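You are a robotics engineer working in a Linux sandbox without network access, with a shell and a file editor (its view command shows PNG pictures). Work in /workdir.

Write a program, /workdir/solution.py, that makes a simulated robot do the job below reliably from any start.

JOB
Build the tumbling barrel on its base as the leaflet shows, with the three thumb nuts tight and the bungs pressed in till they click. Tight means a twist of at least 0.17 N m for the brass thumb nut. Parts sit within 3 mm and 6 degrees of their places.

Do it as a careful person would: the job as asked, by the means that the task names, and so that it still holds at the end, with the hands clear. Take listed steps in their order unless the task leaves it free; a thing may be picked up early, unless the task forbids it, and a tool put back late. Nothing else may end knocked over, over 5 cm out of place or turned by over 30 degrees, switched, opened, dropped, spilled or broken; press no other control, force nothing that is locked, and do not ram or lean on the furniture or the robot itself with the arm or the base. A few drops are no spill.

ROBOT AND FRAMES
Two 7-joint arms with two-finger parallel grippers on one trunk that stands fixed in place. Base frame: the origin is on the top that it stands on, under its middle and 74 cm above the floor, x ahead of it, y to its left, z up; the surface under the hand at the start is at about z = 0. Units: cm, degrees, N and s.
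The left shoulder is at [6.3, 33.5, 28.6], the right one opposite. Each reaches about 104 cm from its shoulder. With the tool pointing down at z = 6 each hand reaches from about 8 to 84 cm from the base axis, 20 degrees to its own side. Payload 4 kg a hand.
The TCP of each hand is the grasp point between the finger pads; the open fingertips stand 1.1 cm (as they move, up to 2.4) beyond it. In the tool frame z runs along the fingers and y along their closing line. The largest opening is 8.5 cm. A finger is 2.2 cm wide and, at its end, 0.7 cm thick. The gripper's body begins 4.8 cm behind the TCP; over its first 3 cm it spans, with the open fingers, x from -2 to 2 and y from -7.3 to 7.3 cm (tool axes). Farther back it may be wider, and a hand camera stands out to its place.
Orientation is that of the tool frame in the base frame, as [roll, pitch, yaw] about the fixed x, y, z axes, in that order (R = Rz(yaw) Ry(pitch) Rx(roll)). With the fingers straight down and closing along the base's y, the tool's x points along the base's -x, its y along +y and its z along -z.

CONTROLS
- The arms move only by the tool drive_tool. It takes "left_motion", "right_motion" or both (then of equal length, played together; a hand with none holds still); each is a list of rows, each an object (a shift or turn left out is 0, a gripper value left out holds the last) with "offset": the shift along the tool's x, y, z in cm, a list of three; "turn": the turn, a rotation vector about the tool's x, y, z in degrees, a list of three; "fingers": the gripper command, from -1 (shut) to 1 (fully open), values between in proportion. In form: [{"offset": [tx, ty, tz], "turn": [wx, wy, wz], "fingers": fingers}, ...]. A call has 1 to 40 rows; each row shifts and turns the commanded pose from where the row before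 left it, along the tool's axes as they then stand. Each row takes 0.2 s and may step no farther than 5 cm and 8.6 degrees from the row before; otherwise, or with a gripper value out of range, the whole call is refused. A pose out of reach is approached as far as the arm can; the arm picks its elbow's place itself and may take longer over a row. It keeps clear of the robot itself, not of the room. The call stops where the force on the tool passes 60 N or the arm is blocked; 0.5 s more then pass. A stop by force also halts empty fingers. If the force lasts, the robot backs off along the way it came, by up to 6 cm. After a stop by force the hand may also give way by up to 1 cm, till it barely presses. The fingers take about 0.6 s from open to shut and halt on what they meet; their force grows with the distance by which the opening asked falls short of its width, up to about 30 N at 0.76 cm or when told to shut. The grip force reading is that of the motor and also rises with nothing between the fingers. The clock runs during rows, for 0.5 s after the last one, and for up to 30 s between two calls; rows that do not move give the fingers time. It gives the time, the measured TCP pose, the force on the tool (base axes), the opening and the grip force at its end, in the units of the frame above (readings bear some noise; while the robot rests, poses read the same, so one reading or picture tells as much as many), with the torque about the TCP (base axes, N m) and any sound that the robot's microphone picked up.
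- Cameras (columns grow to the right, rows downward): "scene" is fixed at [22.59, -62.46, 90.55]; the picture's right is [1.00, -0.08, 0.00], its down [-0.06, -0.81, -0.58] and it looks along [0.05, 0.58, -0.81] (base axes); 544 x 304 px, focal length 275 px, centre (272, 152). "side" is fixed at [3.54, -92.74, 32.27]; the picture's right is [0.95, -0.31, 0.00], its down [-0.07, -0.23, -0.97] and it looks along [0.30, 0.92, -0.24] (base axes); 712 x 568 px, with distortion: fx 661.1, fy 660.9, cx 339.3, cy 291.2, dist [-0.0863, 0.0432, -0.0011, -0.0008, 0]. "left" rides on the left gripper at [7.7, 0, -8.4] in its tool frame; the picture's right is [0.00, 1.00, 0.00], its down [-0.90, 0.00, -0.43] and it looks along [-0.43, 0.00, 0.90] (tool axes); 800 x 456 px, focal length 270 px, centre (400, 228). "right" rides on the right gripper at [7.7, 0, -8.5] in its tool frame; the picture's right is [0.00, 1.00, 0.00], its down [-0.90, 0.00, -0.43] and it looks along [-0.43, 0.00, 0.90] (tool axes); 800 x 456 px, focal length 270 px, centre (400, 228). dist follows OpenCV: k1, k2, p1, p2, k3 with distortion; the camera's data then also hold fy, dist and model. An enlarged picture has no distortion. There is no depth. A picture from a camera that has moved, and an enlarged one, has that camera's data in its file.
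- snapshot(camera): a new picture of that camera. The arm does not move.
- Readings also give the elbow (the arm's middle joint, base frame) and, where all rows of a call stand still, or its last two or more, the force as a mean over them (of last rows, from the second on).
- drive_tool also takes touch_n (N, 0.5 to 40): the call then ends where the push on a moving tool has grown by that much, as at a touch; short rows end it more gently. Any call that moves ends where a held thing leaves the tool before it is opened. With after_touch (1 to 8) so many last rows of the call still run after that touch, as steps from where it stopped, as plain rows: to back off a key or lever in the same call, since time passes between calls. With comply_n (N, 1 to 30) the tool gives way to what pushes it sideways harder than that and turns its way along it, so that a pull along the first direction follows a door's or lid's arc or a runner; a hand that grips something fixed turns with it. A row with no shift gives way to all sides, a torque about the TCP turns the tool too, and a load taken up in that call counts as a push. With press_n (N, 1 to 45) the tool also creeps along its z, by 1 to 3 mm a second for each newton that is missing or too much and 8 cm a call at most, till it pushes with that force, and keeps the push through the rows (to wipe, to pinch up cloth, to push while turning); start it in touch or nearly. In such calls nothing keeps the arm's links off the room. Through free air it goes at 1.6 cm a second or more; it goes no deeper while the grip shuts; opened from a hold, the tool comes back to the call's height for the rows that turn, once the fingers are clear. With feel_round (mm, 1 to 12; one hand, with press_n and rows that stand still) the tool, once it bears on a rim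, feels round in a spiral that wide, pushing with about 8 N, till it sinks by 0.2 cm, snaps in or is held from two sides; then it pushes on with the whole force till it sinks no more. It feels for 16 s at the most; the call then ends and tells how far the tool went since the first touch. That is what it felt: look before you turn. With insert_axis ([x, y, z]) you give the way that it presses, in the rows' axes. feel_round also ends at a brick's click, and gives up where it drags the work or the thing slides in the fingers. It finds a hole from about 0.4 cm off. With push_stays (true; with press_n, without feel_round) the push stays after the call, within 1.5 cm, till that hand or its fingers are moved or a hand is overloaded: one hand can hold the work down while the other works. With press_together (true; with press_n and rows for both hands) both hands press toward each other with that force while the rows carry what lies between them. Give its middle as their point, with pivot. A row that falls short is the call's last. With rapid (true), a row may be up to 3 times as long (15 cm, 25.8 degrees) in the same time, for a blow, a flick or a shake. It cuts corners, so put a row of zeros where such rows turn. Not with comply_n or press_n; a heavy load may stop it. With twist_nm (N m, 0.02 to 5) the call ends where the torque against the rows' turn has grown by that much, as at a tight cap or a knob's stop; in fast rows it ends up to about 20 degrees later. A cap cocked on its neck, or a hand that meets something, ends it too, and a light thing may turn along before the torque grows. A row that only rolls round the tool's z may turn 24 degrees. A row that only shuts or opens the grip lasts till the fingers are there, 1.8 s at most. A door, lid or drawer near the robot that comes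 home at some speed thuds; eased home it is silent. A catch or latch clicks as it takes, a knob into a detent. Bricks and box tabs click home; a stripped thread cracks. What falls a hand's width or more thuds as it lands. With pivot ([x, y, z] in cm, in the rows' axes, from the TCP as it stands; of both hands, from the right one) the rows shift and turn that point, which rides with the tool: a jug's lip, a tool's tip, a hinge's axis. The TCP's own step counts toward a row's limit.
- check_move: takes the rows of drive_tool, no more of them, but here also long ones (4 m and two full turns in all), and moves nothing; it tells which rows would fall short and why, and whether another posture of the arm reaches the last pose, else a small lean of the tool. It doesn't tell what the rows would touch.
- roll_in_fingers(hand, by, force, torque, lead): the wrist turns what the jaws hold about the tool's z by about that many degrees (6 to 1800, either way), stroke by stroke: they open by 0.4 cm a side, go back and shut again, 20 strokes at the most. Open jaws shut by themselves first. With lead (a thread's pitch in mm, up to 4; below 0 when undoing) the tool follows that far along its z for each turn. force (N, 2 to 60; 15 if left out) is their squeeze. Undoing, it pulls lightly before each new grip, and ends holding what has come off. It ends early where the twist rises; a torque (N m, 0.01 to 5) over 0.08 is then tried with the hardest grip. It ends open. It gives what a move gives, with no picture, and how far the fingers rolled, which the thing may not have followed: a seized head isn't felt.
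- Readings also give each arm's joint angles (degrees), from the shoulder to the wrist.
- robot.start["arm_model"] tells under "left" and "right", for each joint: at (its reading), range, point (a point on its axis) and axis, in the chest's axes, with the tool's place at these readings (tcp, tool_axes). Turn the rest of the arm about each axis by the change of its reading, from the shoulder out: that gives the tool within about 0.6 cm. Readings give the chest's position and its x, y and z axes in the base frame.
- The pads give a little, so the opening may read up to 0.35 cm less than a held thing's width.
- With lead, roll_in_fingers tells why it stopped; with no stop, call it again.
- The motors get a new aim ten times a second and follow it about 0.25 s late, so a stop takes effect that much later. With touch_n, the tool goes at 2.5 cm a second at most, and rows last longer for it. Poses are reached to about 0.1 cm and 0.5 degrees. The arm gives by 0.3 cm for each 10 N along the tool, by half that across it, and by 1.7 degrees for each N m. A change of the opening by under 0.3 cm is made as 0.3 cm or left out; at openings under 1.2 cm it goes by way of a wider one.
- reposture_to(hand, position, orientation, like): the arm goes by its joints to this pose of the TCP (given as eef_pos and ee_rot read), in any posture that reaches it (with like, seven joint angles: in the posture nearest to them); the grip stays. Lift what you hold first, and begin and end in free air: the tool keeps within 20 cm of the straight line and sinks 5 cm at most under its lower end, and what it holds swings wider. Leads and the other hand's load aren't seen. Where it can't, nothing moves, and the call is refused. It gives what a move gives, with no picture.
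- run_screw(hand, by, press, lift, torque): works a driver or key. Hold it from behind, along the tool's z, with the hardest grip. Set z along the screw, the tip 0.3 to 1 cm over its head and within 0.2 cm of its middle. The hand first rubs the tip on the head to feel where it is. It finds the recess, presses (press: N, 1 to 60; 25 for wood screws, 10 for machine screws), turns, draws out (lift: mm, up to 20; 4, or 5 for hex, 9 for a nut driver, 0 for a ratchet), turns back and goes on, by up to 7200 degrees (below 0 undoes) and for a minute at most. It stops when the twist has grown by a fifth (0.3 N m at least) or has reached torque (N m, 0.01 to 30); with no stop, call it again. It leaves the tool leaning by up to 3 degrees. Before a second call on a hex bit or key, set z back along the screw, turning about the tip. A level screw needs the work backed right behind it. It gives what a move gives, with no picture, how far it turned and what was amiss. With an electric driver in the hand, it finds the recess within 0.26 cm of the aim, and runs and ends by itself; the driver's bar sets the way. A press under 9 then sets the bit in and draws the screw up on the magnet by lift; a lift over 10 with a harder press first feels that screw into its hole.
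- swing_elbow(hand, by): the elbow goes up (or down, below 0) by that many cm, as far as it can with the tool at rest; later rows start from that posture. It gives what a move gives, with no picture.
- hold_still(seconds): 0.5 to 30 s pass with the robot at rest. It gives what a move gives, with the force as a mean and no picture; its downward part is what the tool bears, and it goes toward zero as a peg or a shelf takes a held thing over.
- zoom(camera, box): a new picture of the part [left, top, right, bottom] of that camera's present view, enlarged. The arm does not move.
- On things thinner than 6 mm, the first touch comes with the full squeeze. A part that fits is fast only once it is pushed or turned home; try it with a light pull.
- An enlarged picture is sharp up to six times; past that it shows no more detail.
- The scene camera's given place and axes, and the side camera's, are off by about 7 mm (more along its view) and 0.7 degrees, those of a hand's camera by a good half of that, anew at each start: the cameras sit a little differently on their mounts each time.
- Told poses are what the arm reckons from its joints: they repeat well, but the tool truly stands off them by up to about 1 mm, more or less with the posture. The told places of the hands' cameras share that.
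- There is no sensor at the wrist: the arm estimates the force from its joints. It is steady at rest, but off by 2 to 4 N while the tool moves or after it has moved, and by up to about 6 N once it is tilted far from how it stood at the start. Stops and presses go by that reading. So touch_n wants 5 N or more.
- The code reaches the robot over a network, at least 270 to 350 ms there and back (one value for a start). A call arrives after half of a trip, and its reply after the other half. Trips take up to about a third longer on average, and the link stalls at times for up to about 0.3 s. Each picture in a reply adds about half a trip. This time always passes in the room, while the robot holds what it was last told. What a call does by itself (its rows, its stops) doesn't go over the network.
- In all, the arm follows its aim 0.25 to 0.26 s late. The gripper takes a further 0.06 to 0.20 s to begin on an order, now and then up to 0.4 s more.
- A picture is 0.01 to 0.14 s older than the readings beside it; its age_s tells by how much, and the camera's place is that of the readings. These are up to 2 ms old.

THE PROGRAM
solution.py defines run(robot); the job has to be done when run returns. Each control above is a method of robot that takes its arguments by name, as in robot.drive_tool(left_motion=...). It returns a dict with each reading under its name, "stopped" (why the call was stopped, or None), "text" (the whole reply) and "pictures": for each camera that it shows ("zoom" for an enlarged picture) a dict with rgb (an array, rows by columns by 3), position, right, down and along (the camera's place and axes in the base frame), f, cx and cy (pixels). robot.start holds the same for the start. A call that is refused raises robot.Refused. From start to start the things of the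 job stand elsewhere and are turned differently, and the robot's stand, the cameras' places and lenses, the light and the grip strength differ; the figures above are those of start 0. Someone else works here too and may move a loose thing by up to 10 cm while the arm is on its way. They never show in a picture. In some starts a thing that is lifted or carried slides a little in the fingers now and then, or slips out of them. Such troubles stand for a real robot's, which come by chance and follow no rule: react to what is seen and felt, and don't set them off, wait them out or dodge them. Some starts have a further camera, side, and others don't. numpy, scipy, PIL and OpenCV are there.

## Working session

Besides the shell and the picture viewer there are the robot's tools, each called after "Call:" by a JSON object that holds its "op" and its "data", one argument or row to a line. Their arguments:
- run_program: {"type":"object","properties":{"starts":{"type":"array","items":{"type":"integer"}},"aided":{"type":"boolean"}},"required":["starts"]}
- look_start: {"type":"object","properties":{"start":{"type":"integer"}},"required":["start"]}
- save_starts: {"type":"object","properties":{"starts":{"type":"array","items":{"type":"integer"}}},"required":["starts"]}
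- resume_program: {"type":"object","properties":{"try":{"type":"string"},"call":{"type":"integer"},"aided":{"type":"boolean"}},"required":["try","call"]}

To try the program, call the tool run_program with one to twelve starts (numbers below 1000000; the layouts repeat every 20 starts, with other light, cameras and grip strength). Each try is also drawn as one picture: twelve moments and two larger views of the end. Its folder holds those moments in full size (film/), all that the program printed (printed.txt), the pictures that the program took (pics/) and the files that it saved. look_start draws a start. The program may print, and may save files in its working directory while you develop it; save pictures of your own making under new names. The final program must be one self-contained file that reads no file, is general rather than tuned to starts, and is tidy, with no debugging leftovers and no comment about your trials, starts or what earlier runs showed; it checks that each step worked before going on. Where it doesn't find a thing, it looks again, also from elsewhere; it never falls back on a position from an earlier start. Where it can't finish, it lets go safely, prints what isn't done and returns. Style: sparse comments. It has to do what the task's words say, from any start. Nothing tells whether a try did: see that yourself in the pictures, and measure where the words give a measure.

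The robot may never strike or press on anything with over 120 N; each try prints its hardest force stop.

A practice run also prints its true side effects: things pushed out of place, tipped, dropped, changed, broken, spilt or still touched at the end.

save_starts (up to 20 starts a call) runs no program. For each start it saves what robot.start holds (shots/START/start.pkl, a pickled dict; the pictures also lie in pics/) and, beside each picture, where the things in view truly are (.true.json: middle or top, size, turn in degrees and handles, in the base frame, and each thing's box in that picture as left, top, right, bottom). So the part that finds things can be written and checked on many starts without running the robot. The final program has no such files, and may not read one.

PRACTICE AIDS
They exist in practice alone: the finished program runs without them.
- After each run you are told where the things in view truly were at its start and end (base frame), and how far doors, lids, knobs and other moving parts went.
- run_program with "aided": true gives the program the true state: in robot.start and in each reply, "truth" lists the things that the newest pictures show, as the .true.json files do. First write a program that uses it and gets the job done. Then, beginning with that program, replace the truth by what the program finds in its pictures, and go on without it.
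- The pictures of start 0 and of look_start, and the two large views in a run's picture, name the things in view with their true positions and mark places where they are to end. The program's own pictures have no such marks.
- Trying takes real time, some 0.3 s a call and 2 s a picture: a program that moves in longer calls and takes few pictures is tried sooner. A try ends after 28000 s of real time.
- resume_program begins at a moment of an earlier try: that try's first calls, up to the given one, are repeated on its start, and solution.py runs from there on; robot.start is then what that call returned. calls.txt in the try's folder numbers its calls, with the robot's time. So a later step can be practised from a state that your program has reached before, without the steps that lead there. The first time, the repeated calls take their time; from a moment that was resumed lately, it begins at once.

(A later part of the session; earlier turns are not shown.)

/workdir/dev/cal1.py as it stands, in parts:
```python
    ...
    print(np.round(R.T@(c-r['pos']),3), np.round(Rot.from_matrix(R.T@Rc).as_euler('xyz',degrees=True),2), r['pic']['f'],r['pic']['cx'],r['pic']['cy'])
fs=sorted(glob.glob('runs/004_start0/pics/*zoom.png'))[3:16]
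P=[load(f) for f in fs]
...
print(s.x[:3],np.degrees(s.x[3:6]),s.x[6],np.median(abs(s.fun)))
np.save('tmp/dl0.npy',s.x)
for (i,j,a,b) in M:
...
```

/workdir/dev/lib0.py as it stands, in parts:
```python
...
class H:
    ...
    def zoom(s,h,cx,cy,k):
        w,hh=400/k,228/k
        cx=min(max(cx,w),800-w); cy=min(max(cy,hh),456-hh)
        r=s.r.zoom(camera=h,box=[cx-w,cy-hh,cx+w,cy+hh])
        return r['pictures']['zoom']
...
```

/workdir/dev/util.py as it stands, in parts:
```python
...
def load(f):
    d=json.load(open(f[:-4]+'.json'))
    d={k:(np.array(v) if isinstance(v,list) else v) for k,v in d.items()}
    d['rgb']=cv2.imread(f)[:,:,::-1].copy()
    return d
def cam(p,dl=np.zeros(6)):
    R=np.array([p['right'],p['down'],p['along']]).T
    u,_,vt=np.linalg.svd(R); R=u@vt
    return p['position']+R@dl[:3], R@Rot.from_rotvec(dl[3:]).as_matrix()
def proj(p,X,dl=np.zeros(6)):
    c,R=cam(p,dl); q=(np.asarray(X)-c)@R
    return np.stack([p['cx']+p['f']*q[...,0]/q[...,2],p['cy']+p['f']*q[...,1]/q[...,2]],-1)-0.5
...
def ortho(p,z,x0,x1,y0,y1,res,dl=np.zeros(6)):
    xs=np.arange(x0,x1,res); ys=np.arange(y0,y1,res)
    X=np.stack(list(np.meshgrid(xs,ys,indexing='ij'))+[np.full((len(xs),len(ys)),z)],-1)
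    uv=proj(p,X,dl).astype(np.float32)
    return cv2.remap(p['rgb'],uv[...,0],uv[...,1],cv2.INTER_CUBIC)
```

```bash
cd /workdir; cat > dev/geo1.py <<'EOF'
import sys; sys.path.insert(0,'dev')
from util import *
dl=np.load('tmp/dl0.npy')[:6]
fs=sorted(glob.glob('runs/004_start0/pics/*zoom.png'))[3:16]
P=[load(f) for f in fs]
# sharpness of the mean orthophoto against height
for z in np.arange(0.2,3.1,0.1):
    O=np.array([cv2.cvtColor(ortho(p,z,21,42,-10.5,10.5,0.03,dl),cv2.COLOR_RGB2GRAY) for p in P]).astype(np.float32)
    m=np.median(O,0); g=np.hypot(cv2.Sobel(m,-1,1,0),cv2.Sobel(m,-1,0,1))
    yy,xx=np.mgrid[:700,:700]; r=np.hypot(yy-350,xx-350)*0.03
    print('%.1f'%z,np.mean(g[r<8]**2),np.mean(g[(r>9)&(r<10.3)]**2))
def grid(im,x0,y0,res):
    im=im.copy()
    for k in range(-20,60):
        i=int(round((k+.5-x0)/res))
        if 0<=i<im.shape[0]: im[i,::6]=(255,0,0); cv2.putText(im,'%.0f'%(k+.5-31.5),(2,i-2),0,0.4,(255,0,0))
        j=int(round((k-y0)/res))
        if 0<=j<im.shape[1]: im[::6,j]=(255,0,0); cv2.putText(im,str(k),(j+2,12),0,0.4,(255,0,0))
    return im
p=load('runs/003_start0/pics/010_zoom.png')
o=ortho(p,2.3,27.5,37.5,-7.5,7.5,0.01,dl)
o=(255*(o/255.)**0.5).astype(np.uint8)
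cv2.imwrite('tmp/o.png',grid(o,27.5,-7.5,0.01)[:,:,::-1])
EOF
python3 dev/geo1.py
```

```text
0.2 8559.705 3422.814
0.3 8541.249 3737.055
0.4 8709.847 4162.4585
0.5 8997.283 4748.627
0.6 9470.1 5616.9624
0.7 9933.417 6519.298
0.8 10522.18 6551.526
0.9 11049.808 5852.7646
1.0 11238.115 5122.939
1.1 11306.791 4491.0874
1.2 11480.223 4013.617
1.3 11866.593 3782.4126
1.4 12233.072 3589.692
1.5 12766.446 3433.114
1.6 13080.973 3295.2922
1.7 13475.054 3151.6958
1.8 13726.189 3037.671
1.9 13536.583 2909.5447
2.0 13444.644 2809.4375
2.1 12950.856 2717.693
2.2 12065.86 2603.8022
2.3 11362.401 2485.4846
2.4 10358.76 2330.4863
2.5 9298.43 2207.7368
2.6 8585.697 2077.3643
2.7 8017.348 1878.5996
2.8 7696.6704 1615.9485
2.9 7326.826 1398.7913
3.0 6942.9683 1174.1547
```

View /workdir/tmp/o.png

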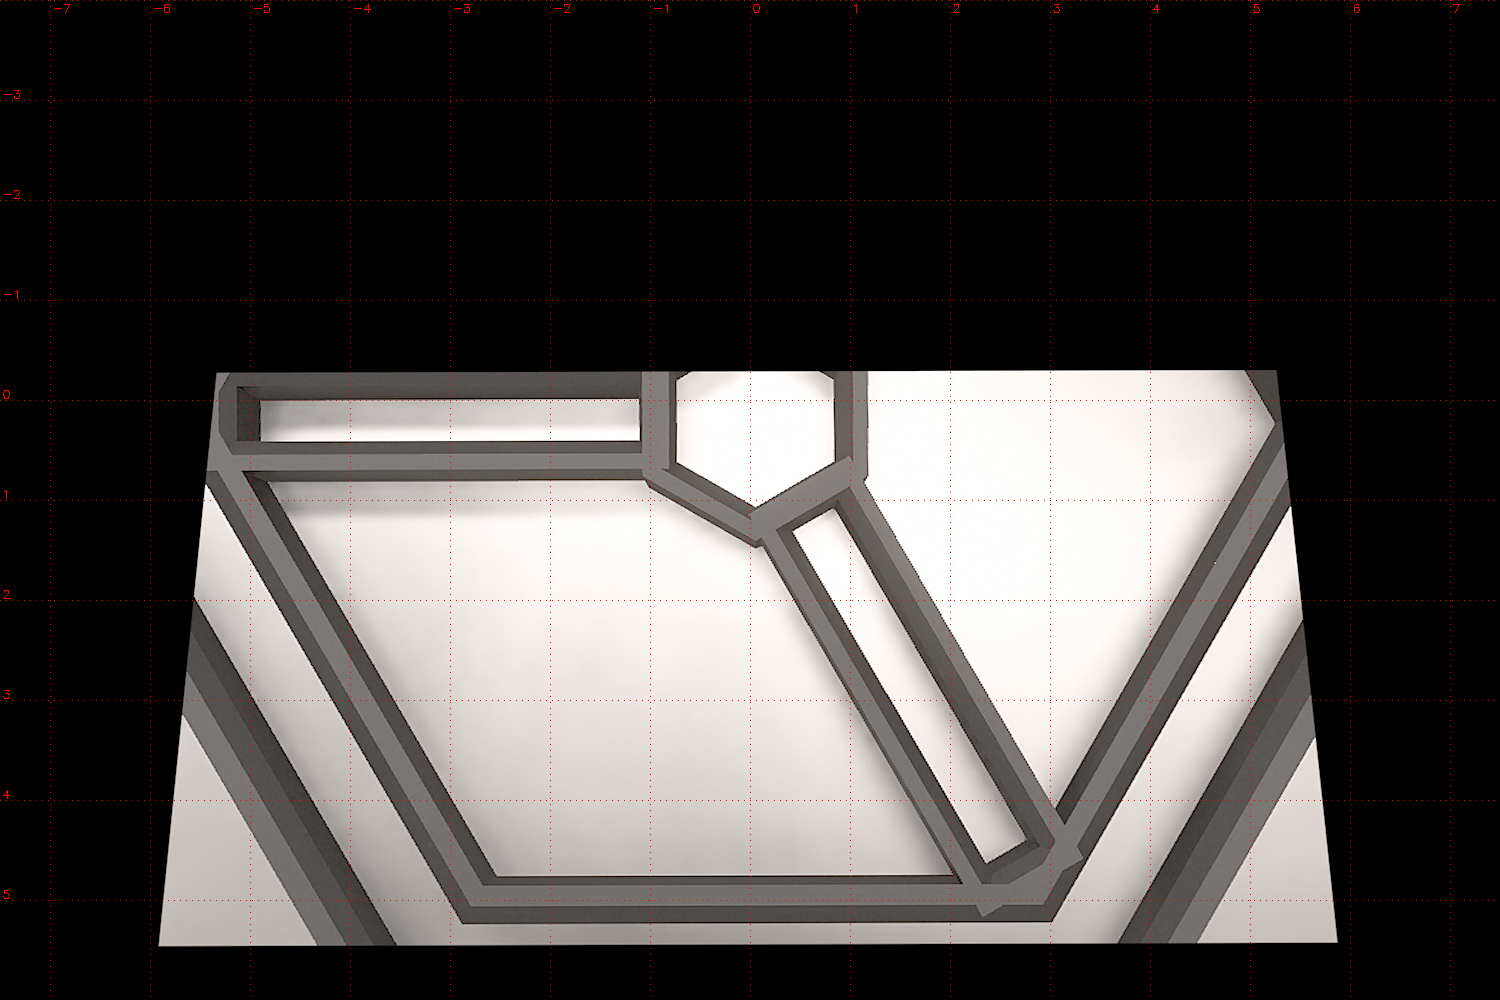

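```bash
cd /workdir; cat > dev/geo2.py <<'EOF'
import sys; sys.path.insert(0,'dev')
from util import *
from scipy.ndimage import map_coordinates
import matplotlib
EOF
python3 dev/geo2.py; python3 -c "import PIL; print(PIL.__version__)"; pip list 2>/dev/null | head -40; which gcc g++ cc
```

```text
12.3.0Traceback (most recent call last):
  File "/workdir/dev/geo2.py", line 4, in <module>
    import matplotlib
ModuleNotFoundError: No module named 'matplotlib'
which: no gcc in (/usr/local/sbin:/usr/local/bin:/usr/sbin:/usr/bin:/sbin:/bin)
which: no g++ in (/usr/local/sbin:/usr/local/bin:/usr/sbin:/usr/bin:/sbin:/bin)
which: no cc in (/usr/local/sbin:/usr/local/bin:/usr/sbin:/usr/bin:/sbin:/bin)
```

```bash
cd /workdir; cat > dev/geo2.py <<'EOF'
import sys; sys.path.insert(0,'dev')
from util import *
from scipy.ndimage import map_coordinates, gaussian_filter1d
dl=np.load('tmp/dl0.npy')[:6]
fs=sorted(glob.glob('runs/004_start0/pics/*zoom.png'))[3:16]+['runs/003_start0/pics/%03d_zoom.png'%i for i in (2,3,4,5,9,10,12,13,16,17)]
P=[load(f) for f in fs]
C=np.array([31.5,0.03,0.8])
def scatter(angles,offs,r0,r1,name,tang=False):
    W,Hh=1500,700
    im=np.full((Hh,W,3),255,np.uint8)
    def px(r,s): return int((r-r0)/(r1-r0)*W),int(Hh/2-s*Hh/1.6)
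    for r in np.arange(np.ceil(r0*10),r1*10)/10:
        cv2.line(im,px(r,-1),px(r,1),(225,225,225) if round(r*10)%5 else (150,150,150))
        if round(r*10)%5==0: cv2.putText(im,'%.1f'%r,(px(r,0)[0]+2,12),0,0.45,(0,0,0))
    for s in np.arange(-.8,.81,.2): cv2.line(im,px(r0,s),px(r1,s),(200,200,200)); cv2.putText(im,'%.1f'%s,px(r0,s),0,0.45,(0,0,0))
    for p in P:
        c,_=cam(p,dl); g=np.log(cv2.cvtColor(p['rgb'],cv2.COLOR_RGB2GRAY).astype(np.float32)+40)
        for a in angles:
            n=np.array([np.cos(np.radians(a)),np.sin(np.radians(a)),0]); t=np.array([-n[1],n[0],0])
            if tang: n,t=t,n
            rs=np.arange(r0,r1,0.004)
            X=C+rs[:,None,None]*n+np.array(offs)[None,:,None]*t
            uv=proj(p,X,dl); v=map_coordinates(g,[uv[...,1],uv[...,0]],order=1,cval=np.nan).mean(1)
            d=gaussian_filter1d(v,4,order=1)
            for i in range(1,len(d)-1):
                if abs(d[i])>0.004 and abs(d[i])>abs(d[i-1]) and abs(d[i])>=abs(d[i+1]):
                    s=((C+rs[i]*n-c)@n)/(c[2]-0.8)
                    cv2.circle(im,px(rs[i],s),3 if abs(d[i])>0.012 else 1,(0,0,255) if d[i]>0 else (255,0,0),-1)
    return im
a=scatter(range(0,360,60),np.linspace(-1,1,15),4,7.5,'a')
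b=scatter([30,150,270],np.linspace(2.3,3.5,15),-1.5,1.5,'b',True)
cv2.imwrite('tmp/o.png',np.vstack([a,b]))
a=scatter([30,150,270],np.linspace(-.08,.08,5),0.3,6,'a')
b=scatter([90,210,330],np.linspace(-.3,.3,15),0.3,2,'b')
cv2.imwrite('tmp/o2.png',np.vstack([a,b]))
EOF
python3 dev/geo2.py
```

```text
(no output)
```

View /workdir/tmp/o.png

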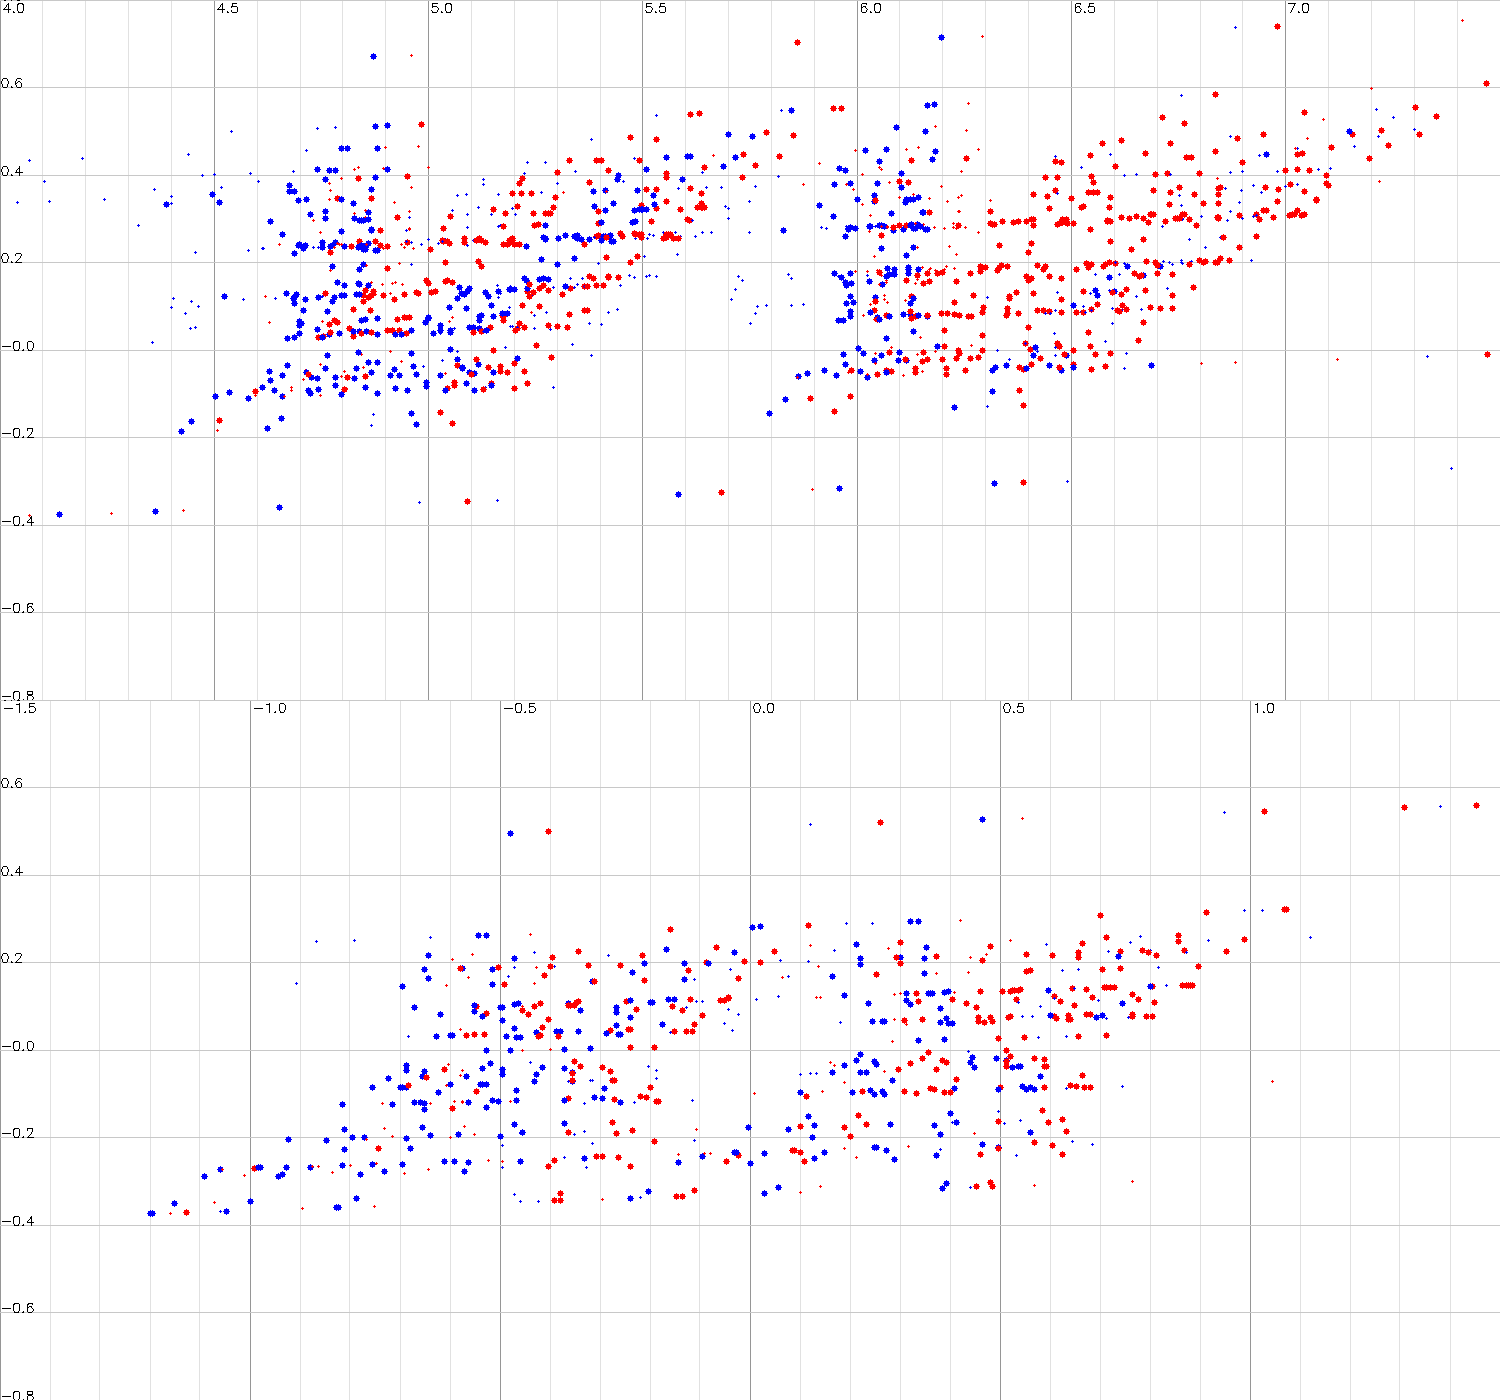

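View /workdir/tmp/o2.png

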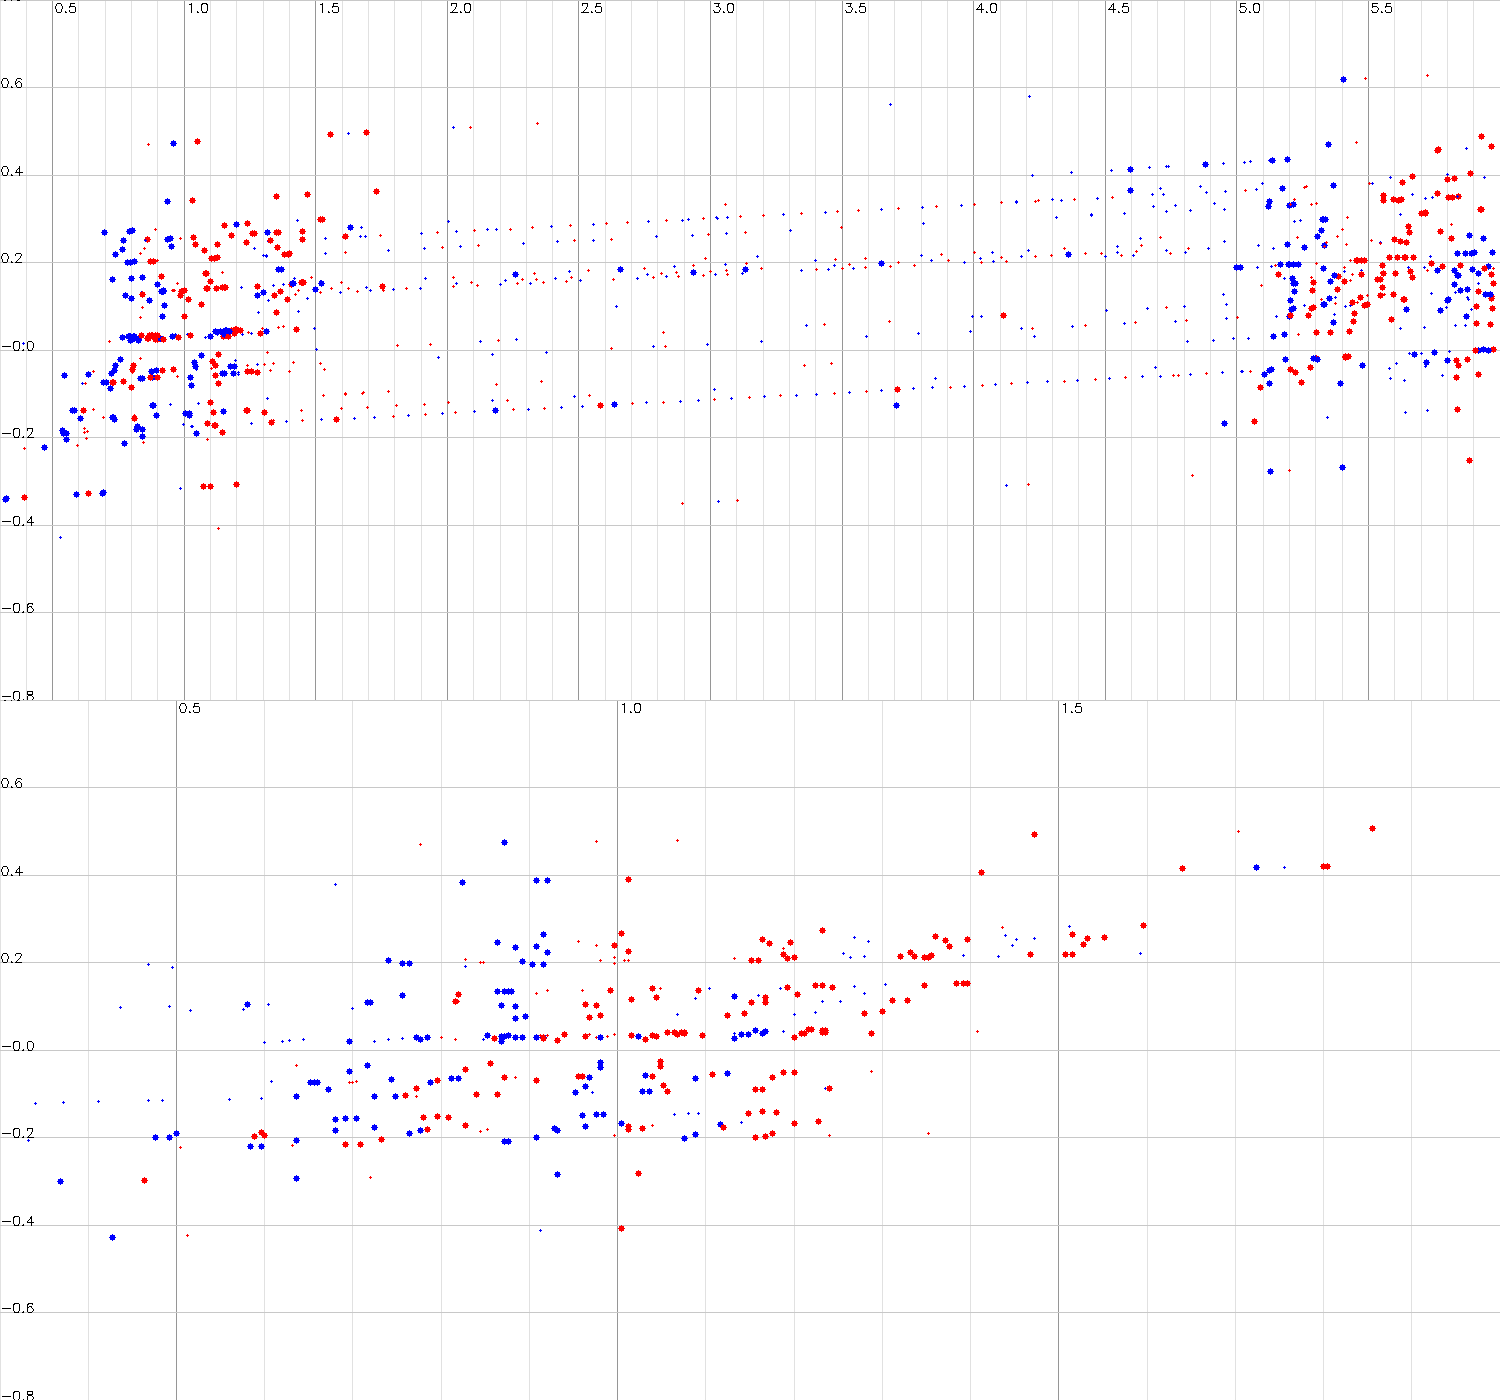

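```bash
cd /workdir; cat > dev/k1.py <<'EOF'
import sys; sys.path.insert(0,'dev')
from util import *
recs=pickle.load(open('runs/004_start0/recs.pkl','rb'))
S=pickle.load(open('shots/0/start.pkl','rb'))
def fk(m,q):
    T=np.eye(4); pts=[]
    for a,p,q0,qq in zip(m['axis'],m['point'],m['at'],q):
        pts.append(T[:3,:3]@p+T[:3,3])
        R=Rot.from_rotvec(np.radians(qq-q0)*np.array(a)/np.linalg.norm(a)).as_matrix()
        A=np.eye(4);A[:3,:3]=R;A[:3,3]=p-R@p; T=T@A
    return T[:3,:3]@m['tcp']+T[:3,3]+[0,0,28.59], T[:3,:3]@np.array(m['tool_axes']).T, np.array(pts)+[0,0,28.59],T
for r in recs[2:]:
    p,R,pts,_=fk(S['arm_model']['right'],r['q'])
    print(r['pos'],r['rot'],r['q'],np.round(p-r['pos'],2))
np.set_printoptions(suppress=True,precision=2)
for i in (0,1,2,5,13):
  S=pickle.load(open(f'shots/{i}/start.pkl','rb'))
  for h in ('left','right'):
    m=S['arm_model'][h]; print(i,h,m['at'],S[h+'_eef_pos'])
    if i<2:
        p,R,pts,_=fk(m,[0]*7); print(p,R,pts)
EOF
python3 dev/k1.py
```

```text
[37.67, -0.08, 32.32] [179.9, 0.1, 179.9] [45.7, 20.2, -0.3, 78.5, 0.1, 81.1, 133.9] [0.03 0.   0.05]
[36.44, -0.02, 24.02] [179.9, 0.1, 179.9] [45.9, 22.4, -1.7, 91.1, 0.7, 66.4, 132.2] [ 0.01 -0.01 -0.  ]
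[36.58, 0.07, 32.0] [-179.9, -0.2, 180.0] [45.2, 19.7, -2.7, 79.9, 0.8, 80.5, 132.1] [-0.02  0.06  0.04]
[41.67, -0.09, 23.72] [180.0, -25.1, -179.8] [32.6, 42.6, -2.8, 61.9, -12.2, 96.4, 146.1] [-0.05 -0.01  0.02]
[25.32, 0.14, 25.21] [179.8, 15.2, 180.0] [75.8, 9.7, 5.6, 108.7, 15.9, 57.1, 101.6] [0.04 0.03 0.03]
[31.48, -0.07, 23.97] [180.0, 0.3, 119.9] [65.1, 18.6, 17.2, 97.6, -5.7, 64.8, 73.5] [-0.   -0.02 -0.01]
[36.6, -8.73, 23.77] [179.9, -25.0, 120.1] [21.9, 17.6, 3.7, 104.9, -28.2, 65.8, 115.5] [-0.04 -0.01 -0.02]
[28.5, -0.06, 27.94] [179.9, 0.2, 70.0] [81.3, 15.2, 33.3, 96.1, -8.6, 71.4, 23.9] [0.02 0.02 0.04]
[31.47, -7.99, 25.97] [179.8, -0.2, 179.8] [59.6, 9.6, 18.3, 105.4, -3.7, 65.4, 139.8] [0.   0.07 0.05]
[31.47, -0.04, 24.02] [179.9, 0.0, -119.8] [27.9, 22.0, -33.5, 96.2, 13.0, 65.7, 175.4] [ 0.02  0.03 -0.02]
[36.56, 8.82, 23.72] [-179.9, -24.8, -120.0] [46.0, 55.3, -30.0, 41.1, 22.1, 112.5, 174.4] [-0.02 -0.02  0.03]
[35.39, 9.95, 22.91] [-179.2, -27.6, -114.6] [48.0, 59.8, -38.6, 36.8, 31.2, 117.4, 175.3] [0.01 0.01 0.03]
[28.53, 0.01, 28.0] [-179.9, 0.0, -69.8] [11.3, 59.5, -109.5, 93.8, 57.2, 104.7, 175.4] [-0.01 -0.   -0.01]
[31.52, 5.96, 27.97] [-179.9, -0.1, -160.3] [17.0, 47.9, -84.8, 81.1, 47.6, 92.3, 102.8] [-0.03 -0.   -0.01]
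[40.06, -24.98, 24.95] [-180.0, -0.1, -179.9] [-40.4, 49.5, -101.5, 105.7, 48.1, 88.3, 111.2] [-0.02  0.03  0.02]
[40.06, -24.98, 24.95] [-180.0, -0.1, -179.9] [-40.4, 49.5, -101.5, 105.7, 48.1, 88.3, 111.2] [-0.02  0.03  0.02]
0 left [32.43, 18.09, 57.01, 100.72, -16.12, 69.94, -151.1] [44.02, 40.08, 26.53]
[  5.99  32.85 133.05] [[-1. -0. -0.]
 [ 0. -1. -0.]
 [-0. -0.  1.]] [[  6.    33.    15.76]
 [  6.    33.54  28.59]
 [  6.    34.17  49.63]
 [  6.    33.53  70.66]
 [  5.99  32.89  91.51]
 [  5.99  32.88 102.1 ]
 [  5.99  32.86 118.85]]
0 right [45.73, 20.23, -0.29, 78.51, 0.09, 81.11, 133.93] [37.67, -0.08, 32.32]
[  6.01 -32.86 133.06] [[-1.  0.  0.]
 [-0. -1.  0.]
 [ 0.  0.  1.]] [[  6.   -33.    15.76]
 [  5.99 -33.54  28.59]
 [  6.   -34.17  49.63]
 [  6.   -33.54  70.67]
 [  6.   -32.9   91.51]
 [  6.   -32.88 102.11]
 [  6.01 -32.86 118.85]]
1 left [21.3, 37.65, -21.65, 53.32, 13.03, 91.06, 141.52] [54.16, 4.2, 31.77]
[  6.03  32.88 133.05] [[-1. -0.  0.]
 [ 0. -1.  0.]
 [ 0.  0.  1.]] [[  6.    33.    15.76]
 [  6.    33.54  28.59]
 [  6.    34.18  49.63]
 [  6.01  33.54  70.67]
 [  6.01  32.9   91.51]
 [  6.02  32.88 102.1 ]
 [  6.02  32.87 118.84]]
1 right [13.77, 21.32, 43.96, 97.01, -15.76, 68.07, -145.83] [45.84, -45.77, 24.76]
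[  6.   -32.86 133.06] [[-1. -0.  0.]
 [ 0. -1. -0.]
 [ 0. -0.  1.]] [[  6.   -33.    15.76]
 [  6.   -33.54  28.59]
 [  6.   -34.18  49.63]
 [  6.   -33.54  70.67]
 [  6.   -32.9   91.52]
 [  6.01 -32.89 102.11]
 [  6.01 -32.86 118.85]]
2 left [52.13, 25.65, 2.01, 68.51, -0.87, 85.83, 129.75] [37.16, -5.61, 33.24]
2 right [-19.17, 18.06, 23.08, 80.37, -7.11, 82.93, -137.96] [41.99, -58.32, 33.63]
5 left [-49.22, 37.32, -85.19, 98.02, 37.73, 80.67, 138.07] [44.29, 31.48, 26.79]
5 right [12.75, 26.51, -28.52, 87.52, 13.15, 69.45, 136.63] [45.09, -8.84, 24.46]
13 left [-15.11, 4.46, 20.65, 94.49, -1.59, 81.33, -144.05] [34.78, 52.15, 34.82]
13 right [56.1, 27.53, 6.61, 67.24, -3.06, 85.48, 129.85] [36.94, 7.27, 32.35]
```

```bash
cd /workdir; cat > dev/core0.py <<'EOF'
import numpy as np, cv2, time, pickle
from scipy.spatial.transform import Rotation as Rot
np.set_printoptions(suppress=True,precision=2,linewidth=160)
UP=np.array([0,0,1.])
def rz(a):
    c,s=np.cos(np.radians(a)),np.sin(np.radians(a)); return np.array([[c,-s,0],[s,c,0],[0,0,1.]])
def ry(a):
    c,s=np.cos(np.radians(a)),np.sin(np.radians(a)); return np.array([[c,0,s],[0,1.,0],[-s,0,c]])
def down(yaw,pitch=0):
    return rz(yaw)@np.diag([1.,-1,-1])@ry(pitch)
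def wrap(a): return (a+180)%360-180
def unit(a): return np.array([np.cos(np.radians(a)),np.sin(np.radians(a)),0])
def heading(v): return np.degrees(np.arctan2(v[1],v[0]))

class Kin:
    def __init__(s,m,chest):
        T=np.eye(4); ax=[];pt=[]
        for a,p,q0 in zip(m['axis'],m['point'],m['at']):
            a=np.array(a)/np.linalg.norm(a); p=np.array(p)
            ax.append(T[:3,:3]@a); pt.append(T[:3,:3]@p+T[:3,3]+chest)
            A=np.eye(4); A[:3,:3]=Rot.from_rotvec(-np.radians(q0)*a).as_matrix(); A[:3,3]=p-A[:3,:3]@p; T=T@A
        s.sign=np.sign([a[2 if i%2==0 else 1] for i,a in enumerate(ax)])
        s.R0=np.round(T[:3,:3]@np.array(m['tool_axes']).T)
        tcp=T[:3,:3]@m['tcp']+T[:3,3]+chest
        s.S=np.array([pt[0][0],pt[0][1],pt[1][2]])
        s.L=(pt[3][2]-pt[1][2],pt[5][2]-pt[3][2],tcp[2]-pt[5][2])
        s.range=np.array(m['range'])
    def ik(s,p,R,swivel=0):
        a,b,c=s.L; w=p-c*R[:,2]-s.S; d=np.linalg.norm(w)
        k=(d*d-a*a-b*b)/(2*a*b)
        if abs(k)>=1: return None
        u=w/d; n=UP-u*u[2]; n/=np.linalg.norm(n)
        n=n*np.cos(np.radians(swivel))+np.cross(u,n)*np.sin(np.radians(swivel))
        t=(d*d+a*a-b*b)/(2*d); e=u*t+n*np.sqrt(a*a-t*t)
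        az=heading(w); q1=heading(e); q2=np.degrees(np.arccos(e[2]/a))
        if abs(wrap(q1-az))>90: q1,q2=wrap(q1+180),-q2
        A=rz(q1)@ry(q2); q3=heading(A.T@(w-e)); q4=np.degrees(np.arccos(k))
        M=(A@rz(q3)@ry(q4)).T@R@s.R0.T
        q5=heading(M[:,2]); q6=np.degrees(np.arccos(np.clip(M[2,2],-1,1)))
        if abs(q5)>90: q5,q6=wrap(q5+180),-q6
        q7=heading(((rz(q5)@ry(q6)).T@M)[:,0])
        return np.array([q1,q2,q3,q4,q5,q6,q7])*s.sign

class Arm:
    def __init__(s,robot,name):
        s.r=robot; s.n=name; s.kin=Kin(robot.start['arm_model'][name],np.array(robot.start['chest position'])); s.take(robot.start)
    def take(s,r,tag=''):
        s.last=r
        if s.n+'_eef_pos' in r:
            s.p=np.array(r[s.n+'_eef_pos'],float); s.R=Rot.from_euler('xyz',r[s.n+'_ee_rot'],degrees=True).as_matrix()
            s.q=np.array(r[s.n+'_joint angles']); s.F=np.array(r[s.n+'_ft_force']); s.open=r[s.n+'_opening']
        if tag:
            extra=[l for l in r['text'].split('\n') if not l.startswith(('left_','right_','chest','clock','left joints','right joints'))]
            print('%6.1f'%r['clock'],s.n[0],tag,s.p,np.array(r[s.n+'_ee_rot']),'F',s.F,'T',r[s.n+'_torque'],'op',s.open,r[s.n+'_grip_force'],'q',np.round(s.q).astype(int),r['stopped'] or '',extra or '')
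        return r
    def rows(s,way,step=4.5,turn=8.0):
        p0,R0=s.p,s.R; out=[]
        for p,R in way:
            rv=Rot.from_matrix(R0.T@R).as_rotvec()
            n=int(max(1,np.ceil(np.linalg.norm(p-p0)/step),np.ceil(np.degrees(np.linalg.norm(rv))/turn)))
            Rc=R0
            for i in range(n):
                out.append({'offset':[float(v) for v in Rc.T@(p-p0)/n],'turn':[float(v) for v in np.degrees(rv)/n]})
                Rc=Rc@Rot.from_rotvec(rv/n).as_matrix()
            p0,R0=p,R
        return out
    def drive(s,rows,tag='drive',**kw):
        return s.take(s.r.drive_tool(**{s.n+'_motion':rows},**kw),tag)
    def go(s,p,R=None,step=4.5,opening=None,wait=0,tag='go',**kw):
        R=s.R if R is None else R; p=np.array(p,float)
        rows=s.rows([(p,R)],step)+[{}]*wait
        if opening is not None: rows[0]['fingers']=opening/4.26-1
        return s.drive(rows,tag+str(p),**kw)
    def q7(s,p,R): return s.kin.ik(p,R)[6]
    def carry(s,p,R,opening=None):
        p=np.array(p,float); S=s.kin.S
        a0,a1=heading(s.p-S),heading(p-S); r0,r1=np.hypot(*(s.p-S)[:2]),np.hypot(*(p-S)[:2])
        y0,y1=heading(s.R[:,0]),heading(R[:,0])
        e0=wrap(y0-a0); 
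        cur=s.q[6]*s.kin.sign[6]*-1
        e0=cur+wrap(e0-cur); e1=wrap(y1-a1)
        way=[];n=int(max(1,np.ceil(abs(e1+a1-e0-a0)/8),np.ceil(np.linalg.norm(p-s.p)/4)))
        M0=rz(-y0)@s.R; rv=Rot.from_matrix(M0.T@rz(-y1)@R).as_rotvec()
        for t in np.arange(1,n+1)/n:
            a=a0+(a1-a0)*t; P=S+unit(a)*(r0+(r1-r0)*t); P[2]=s.p[2]+(p[2]-s.p[2])*t
            way.append((P,rz(a+e0+(e1-e0)*t)@M0@Rot.from_rotvec(rv*t).as_matrix()))
        rows=s.rows(way,4.9,8.5)
        if opening is not None: rows[0]['fingers']=opening/4.26-1
        for i in range(0,len(rows),40): s.drive(rows[i:i+40],'carry'+str(p))
    def jump(s,p,R,swivel=0):
        p=np.array(p,float); q=s.kin.ik(p,R,swivel)
        return s.take(s.r.reposture_to(hand=s.n,position=[float(v) for v in p],orientation=[float(v) for v in Rot.from_matrix(R).as_euler('xyz',degrees=True)],like=[float(v) for v in q]),'jump'+str(np.round(q)))
    def grip(s,opening):
        return s.drive([{'fingers':max(-1,min(1,opening/4.26-1))}],'grip %.1f'%opening)
    def zoom(s,cx,cy,k):
        w,hh=400/k,228/k
        cx=min(max(cx,w),800-w); cy=min(max(cy,hh),456-hh)
        return s.r.zoom(camera=s.n,box=[cx-w,cy-hh,cx+w,cy+hh])['pictures']['zoom']
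    def zoom_at(s,P,k):
        c=s.p+s.R@np.array([7.7,0,-8.45]); A=np.array([[0,1,0],[-.902,0,-.431],[-.431,0,.902]])
        q=A@s.R.T@(np.array(P)-c)
        return s.zoom(400+270.5*q[0]/q[2],228+270.5*q[1]/q[2],k)
EOF
cat > dev/e3.py <<'EOF'
def run(robot):
    L,R=Arm(robot,'left'),Arm(robot,'right')
    print(R.kin.sign,R.kin.R0,R.kin.S,R.kin.L,L.kin.sign)
    print(R.q,R.kin.ik(R.p,R.R),L.q,L.kin.ik(L.p,L.R))
    r=robot.zoom(camera='right',box=[0,0,400,228]); print(r['text'])
    r=robot.snapshot(camera='right'); print(r['text'])
    L.jump(L.kin.S+unit(50)*32+[0,0,6],down(50+90))
    B=np.array([36.5,-20,0])
    R.jump(B+[14,0,26],down(180,-25))
    R.zoom_at(B+[15.5+11,-15,17],3)
    R.zoom_at(B+[15.5+6,15,10],3)
    R.jump(B+[0,0,26],down(90))
    for i in range(3): R.drive([{}],'zero')
    R.take(robot.hold_still(seconds=2),'hold')
    for i in range(4): R.drive([{'offset':[0.03,0,0]}],'tiny')
    for i in range(3): R.drive([{'offset':[0,0.1,0]}],'tiny')
    for i in range(3): R.drive([{'offset':[0,-0.1,0]}],'tiny')
    for i in range(3): R.drive([{'turn':[0.2,0,0]}],'tiny')
    for o in (6,4,3,2,1.5,1,0): R.grip(o)
    R.grip(2.5)
    R.carry(B+[7.5,27.5,26],down(-90))
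    R.carry(B+[0,0,26],down(150))
    R.carry(B+[7.5,27.5,26],down(90))
    R.carry(B+[0,0,26],down(-120))
    R.take(robot.swing_elbow(hand='right',by=20),'swing')
    R.jump(B+[7.5,27.5,26],down(90))
    R.jump(B+[0,0,26],down(-120))
    R.jump(B+[0,0,26],down(170))
EOF
cat dev/core0.py dev/e3.py > solution.py
```

```text
(no output)
```

Call:
{"op": "run_program", "data": {
  "starts": [14]
}}

```text
start 14: the program ran to its end; ended at 123 s after 40 calls; force stops 0; side effects: none; picture: runs/005_start14/film.png
truly, at the start (base frame, cm): wooden stave middle [26.5, -2.0, 5.6], turned -90.0 degrees; wooden stave middle [30.5, -2.0, 5.6], turned -90.0 degrees; wooden stave middle [34.5, -2.0, 5.6], turned -90.0 degrees; wooden stave middle [38.5, -2.0, 5.6], turned -90.0 degrees; wooden stave middle [42.5, -2.0, 5.6], turned -90.0 degrees; wooden stave middle [46.5, -2.0, 5.6], turned -90.0 degrees; blue vane middle [26.5, 7.5, 5.5], turned -90.0 degrees; blue vane middle [31.0, 7.5, 5.5], turned -90.0 degrees; blue vane middle [35.5, 7.5, 5.5], turned -90.0 degrees; six-sided axle middle [44.0, 7.5, 7.6], turned -90.0 degrees; spacer tube middle [29.5, 14.4, 5.6], turned -90.0 degrees; spacer tube middle [36.5, 14.4, 5.6], turned -90.0 degrees; spacer tube middle [43.5, 14.4, 5.6], turned -90.0 degrees; green end plate middle [23.9, -49.6, 1.9], turned 12.0 degrees; brass thumb nut middle [57.4, -49.0, 0.8], turned -104.0 degrees; orange bung middle [22.4, -21.7, 1.2], turned -71.0 degrees
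truly, at the end (base frame, cm): wooden stave middle [26.5, -2.0, 5.6], turned -90.0 degrees; wooden stave middle [30.5, -2.0, 5.6], turned -90.0 degrees; wooden stave middle [34.5, -2.0, 5.6], turned -90.0 degrees; wooden stave middle [38.5, -2.0, 5.6], turned -90.0 degrees; wooden stave middle [42.5, -2.0, 5.6], turned -90.0 degrees; wooden stave middle [46.5, -2.0, 5.6], turned -90.0 degrees; blue vane middle [26.5, 7.5, 5.5], turned -90.0 degrees; blue vane middle [31.0, 7.5, 5.5], turned -90.0 degrees; blue vane middle [35.5, 7.5, 5.5], turned -90.0 degrees; six-sided axle middle [44.0, 7.5, 7.6], turned -90.0 degrees; spacer tube middle [29.5, 14.4, 5.6], turned -90.0 degrees; spacer tube middle [36.5, 14.4, 5.6], turned -90.0 degrees; spacer tube middle [43.5, 14.4, 5.6], turned -90.0 degrees; green end plate middle [23.9, -49.6, 1.9], turned 12.0 degrees; brass thumb nut middle [57.4, -49.0, 0.8], turned -104.0 degrees; orange bung middle [22.4, -21.7, 1.2], turned -71.0 degrees
 1 108   0  65  67]  
  57.9 r grip 4.0 [ 36.5  -19.86  25.98] [-179.5    0.2   89.9] F [ 0.3 -0.7  0.1] T [0.05, 0.21, -0.07] op 4.0 0.0 q [ 24   7   1 108   0  65  67]  
  59.1 r grip 3.0 [ 36.5  -19.86  25.98] [-179.5    0.2   89.9] F [ 0.3 -0.7  0.1] T [0.05, 0.21, -0.07] op 2.99 0.1 q [ 24   7   1 108   0  65  67]  
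  60.3 r grip 2.0 [ 36.5  -19.86  25.97] [-179.4    0.2   89.9] F [ 0.3 -0.7  0. ] T [0.05, 0.22, -0.07] op 2.02 0.0 q [ 24   7   1 108   0  65  67]  
  61.6 r grip 1.5 [ 36.5  -19.86  25.97] [-179.4    0.2   89.9] F [ 0.3 -0.7  0.1] T [0.04, 0.21, -0.07] op 1.51 0.0 q [ 24   7   1 108   0  65  67]  
  62.8 r grip 1.0 [ 36.5  -19.86  25.97] [-179.4    0.2   89.9] F [ 0.3 -0.7  0.1] T [0.05, 0.21, -0.06] op 1.01 0.0 q [ 24   7   1 108   0  65  67]  
  64.0 r grip 0.0 [ 36.5  -19.86  25.96] [-179.4    0.2   89.9] F [ 0.3 -0.7  0.1] T [0.05, 0.21, -0.06] op 0.0 27.4 q [ 24   7   1 108   0  65  67]  
  65.3 r grip 2.5 [ 36.5  -19.86  25.96] [-179.4    0.2   89.9] F [ 0.3 -0.7  0.1] T [0.04, 0.22, -0.07] op 2.48 0.1 q [ 24   7   1 108   0  65  67]  
  70.7 r carry[44.   7.5 26. ] [43.93  7.45 26.17] [179.9   0.  -89.9] F [-0.7 -0.5  0.4] T [-0.09, 0.04, -0.05] op 2.48 0.0 q [  60   37   27   65  -16   81 -126]  
  77.5 r carry[ 36.5 -20.   26. ] [ 36.58 -19.98  25.74] [179.8   0.2 150.3] F [0.2 1.9 1.3] T [-0.26, 0.33, 0.08] op 2.48 0.1 q [  8   7 -17 109   2  64 125]  
  80.0 r carry[44.   7.5 26. ] [44.05  7.62 26.06] [-179.7    0.2   89.5] F [-1.1 -1.4 -0.4] T [-0.06, -0.18, -0.06] op 2.48 0.0 q [46 36 -1 64  1 80 42]  
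  86.2 r carry[ 36.5 -20.   26. ] [ 36.61 -20.12  25.82] [ 179.9    0.5 -119.5] F [1.2 0.8 0.2] T [-0.19, 0.43, -0.13] op 2.48 0.0 q [  61    7   43  110   -6   64 -134]  
  87.4 r swing [ 36.62 -20.12  25.81] [ 179.8    0.4 -119.4] F [1.2 0.9 0.1] T [-0.19, 0.43, -0.12] op 2.48 0.0 q [  61    7   43  110   -6   64 -134]  ['right hand out of reach, approached as far as the arm can: row 1']
  97.3 r jump[47. 36.  0. 65. -0. 79. 43.] [44.04  7.47 26.01] [-179.8   -0.1   90.1] F [ 0.   0.  -0.6] T [-0.12, 0.08, -0.15] op 2.48 0.0 q [45 36 -3 65  2 80 42]  
 107.6 r jump[  23.    6.    0.  109.   -0.   65. -143.] [ 36.52 -19.99  25.99] [-180.    -0.2 -120.1] F [-0.1  0.2 -0.4] T [-0.05, 0.29, -0.03] op 2.48 0.0 q [  26    6    4  109    0   65 -142]  
 123.2 r jump[ 23.   6.   0. 109.  -0.  65. 147.] [ 36.49 -20.    25.99] [179.8  -0.1 170. ] F [-0.1 -0.2 -0.2] T [-0.07, 0.28, -0.02] op 2.48 0.1 q [ 18   7  -6 109   0  65 147]
```

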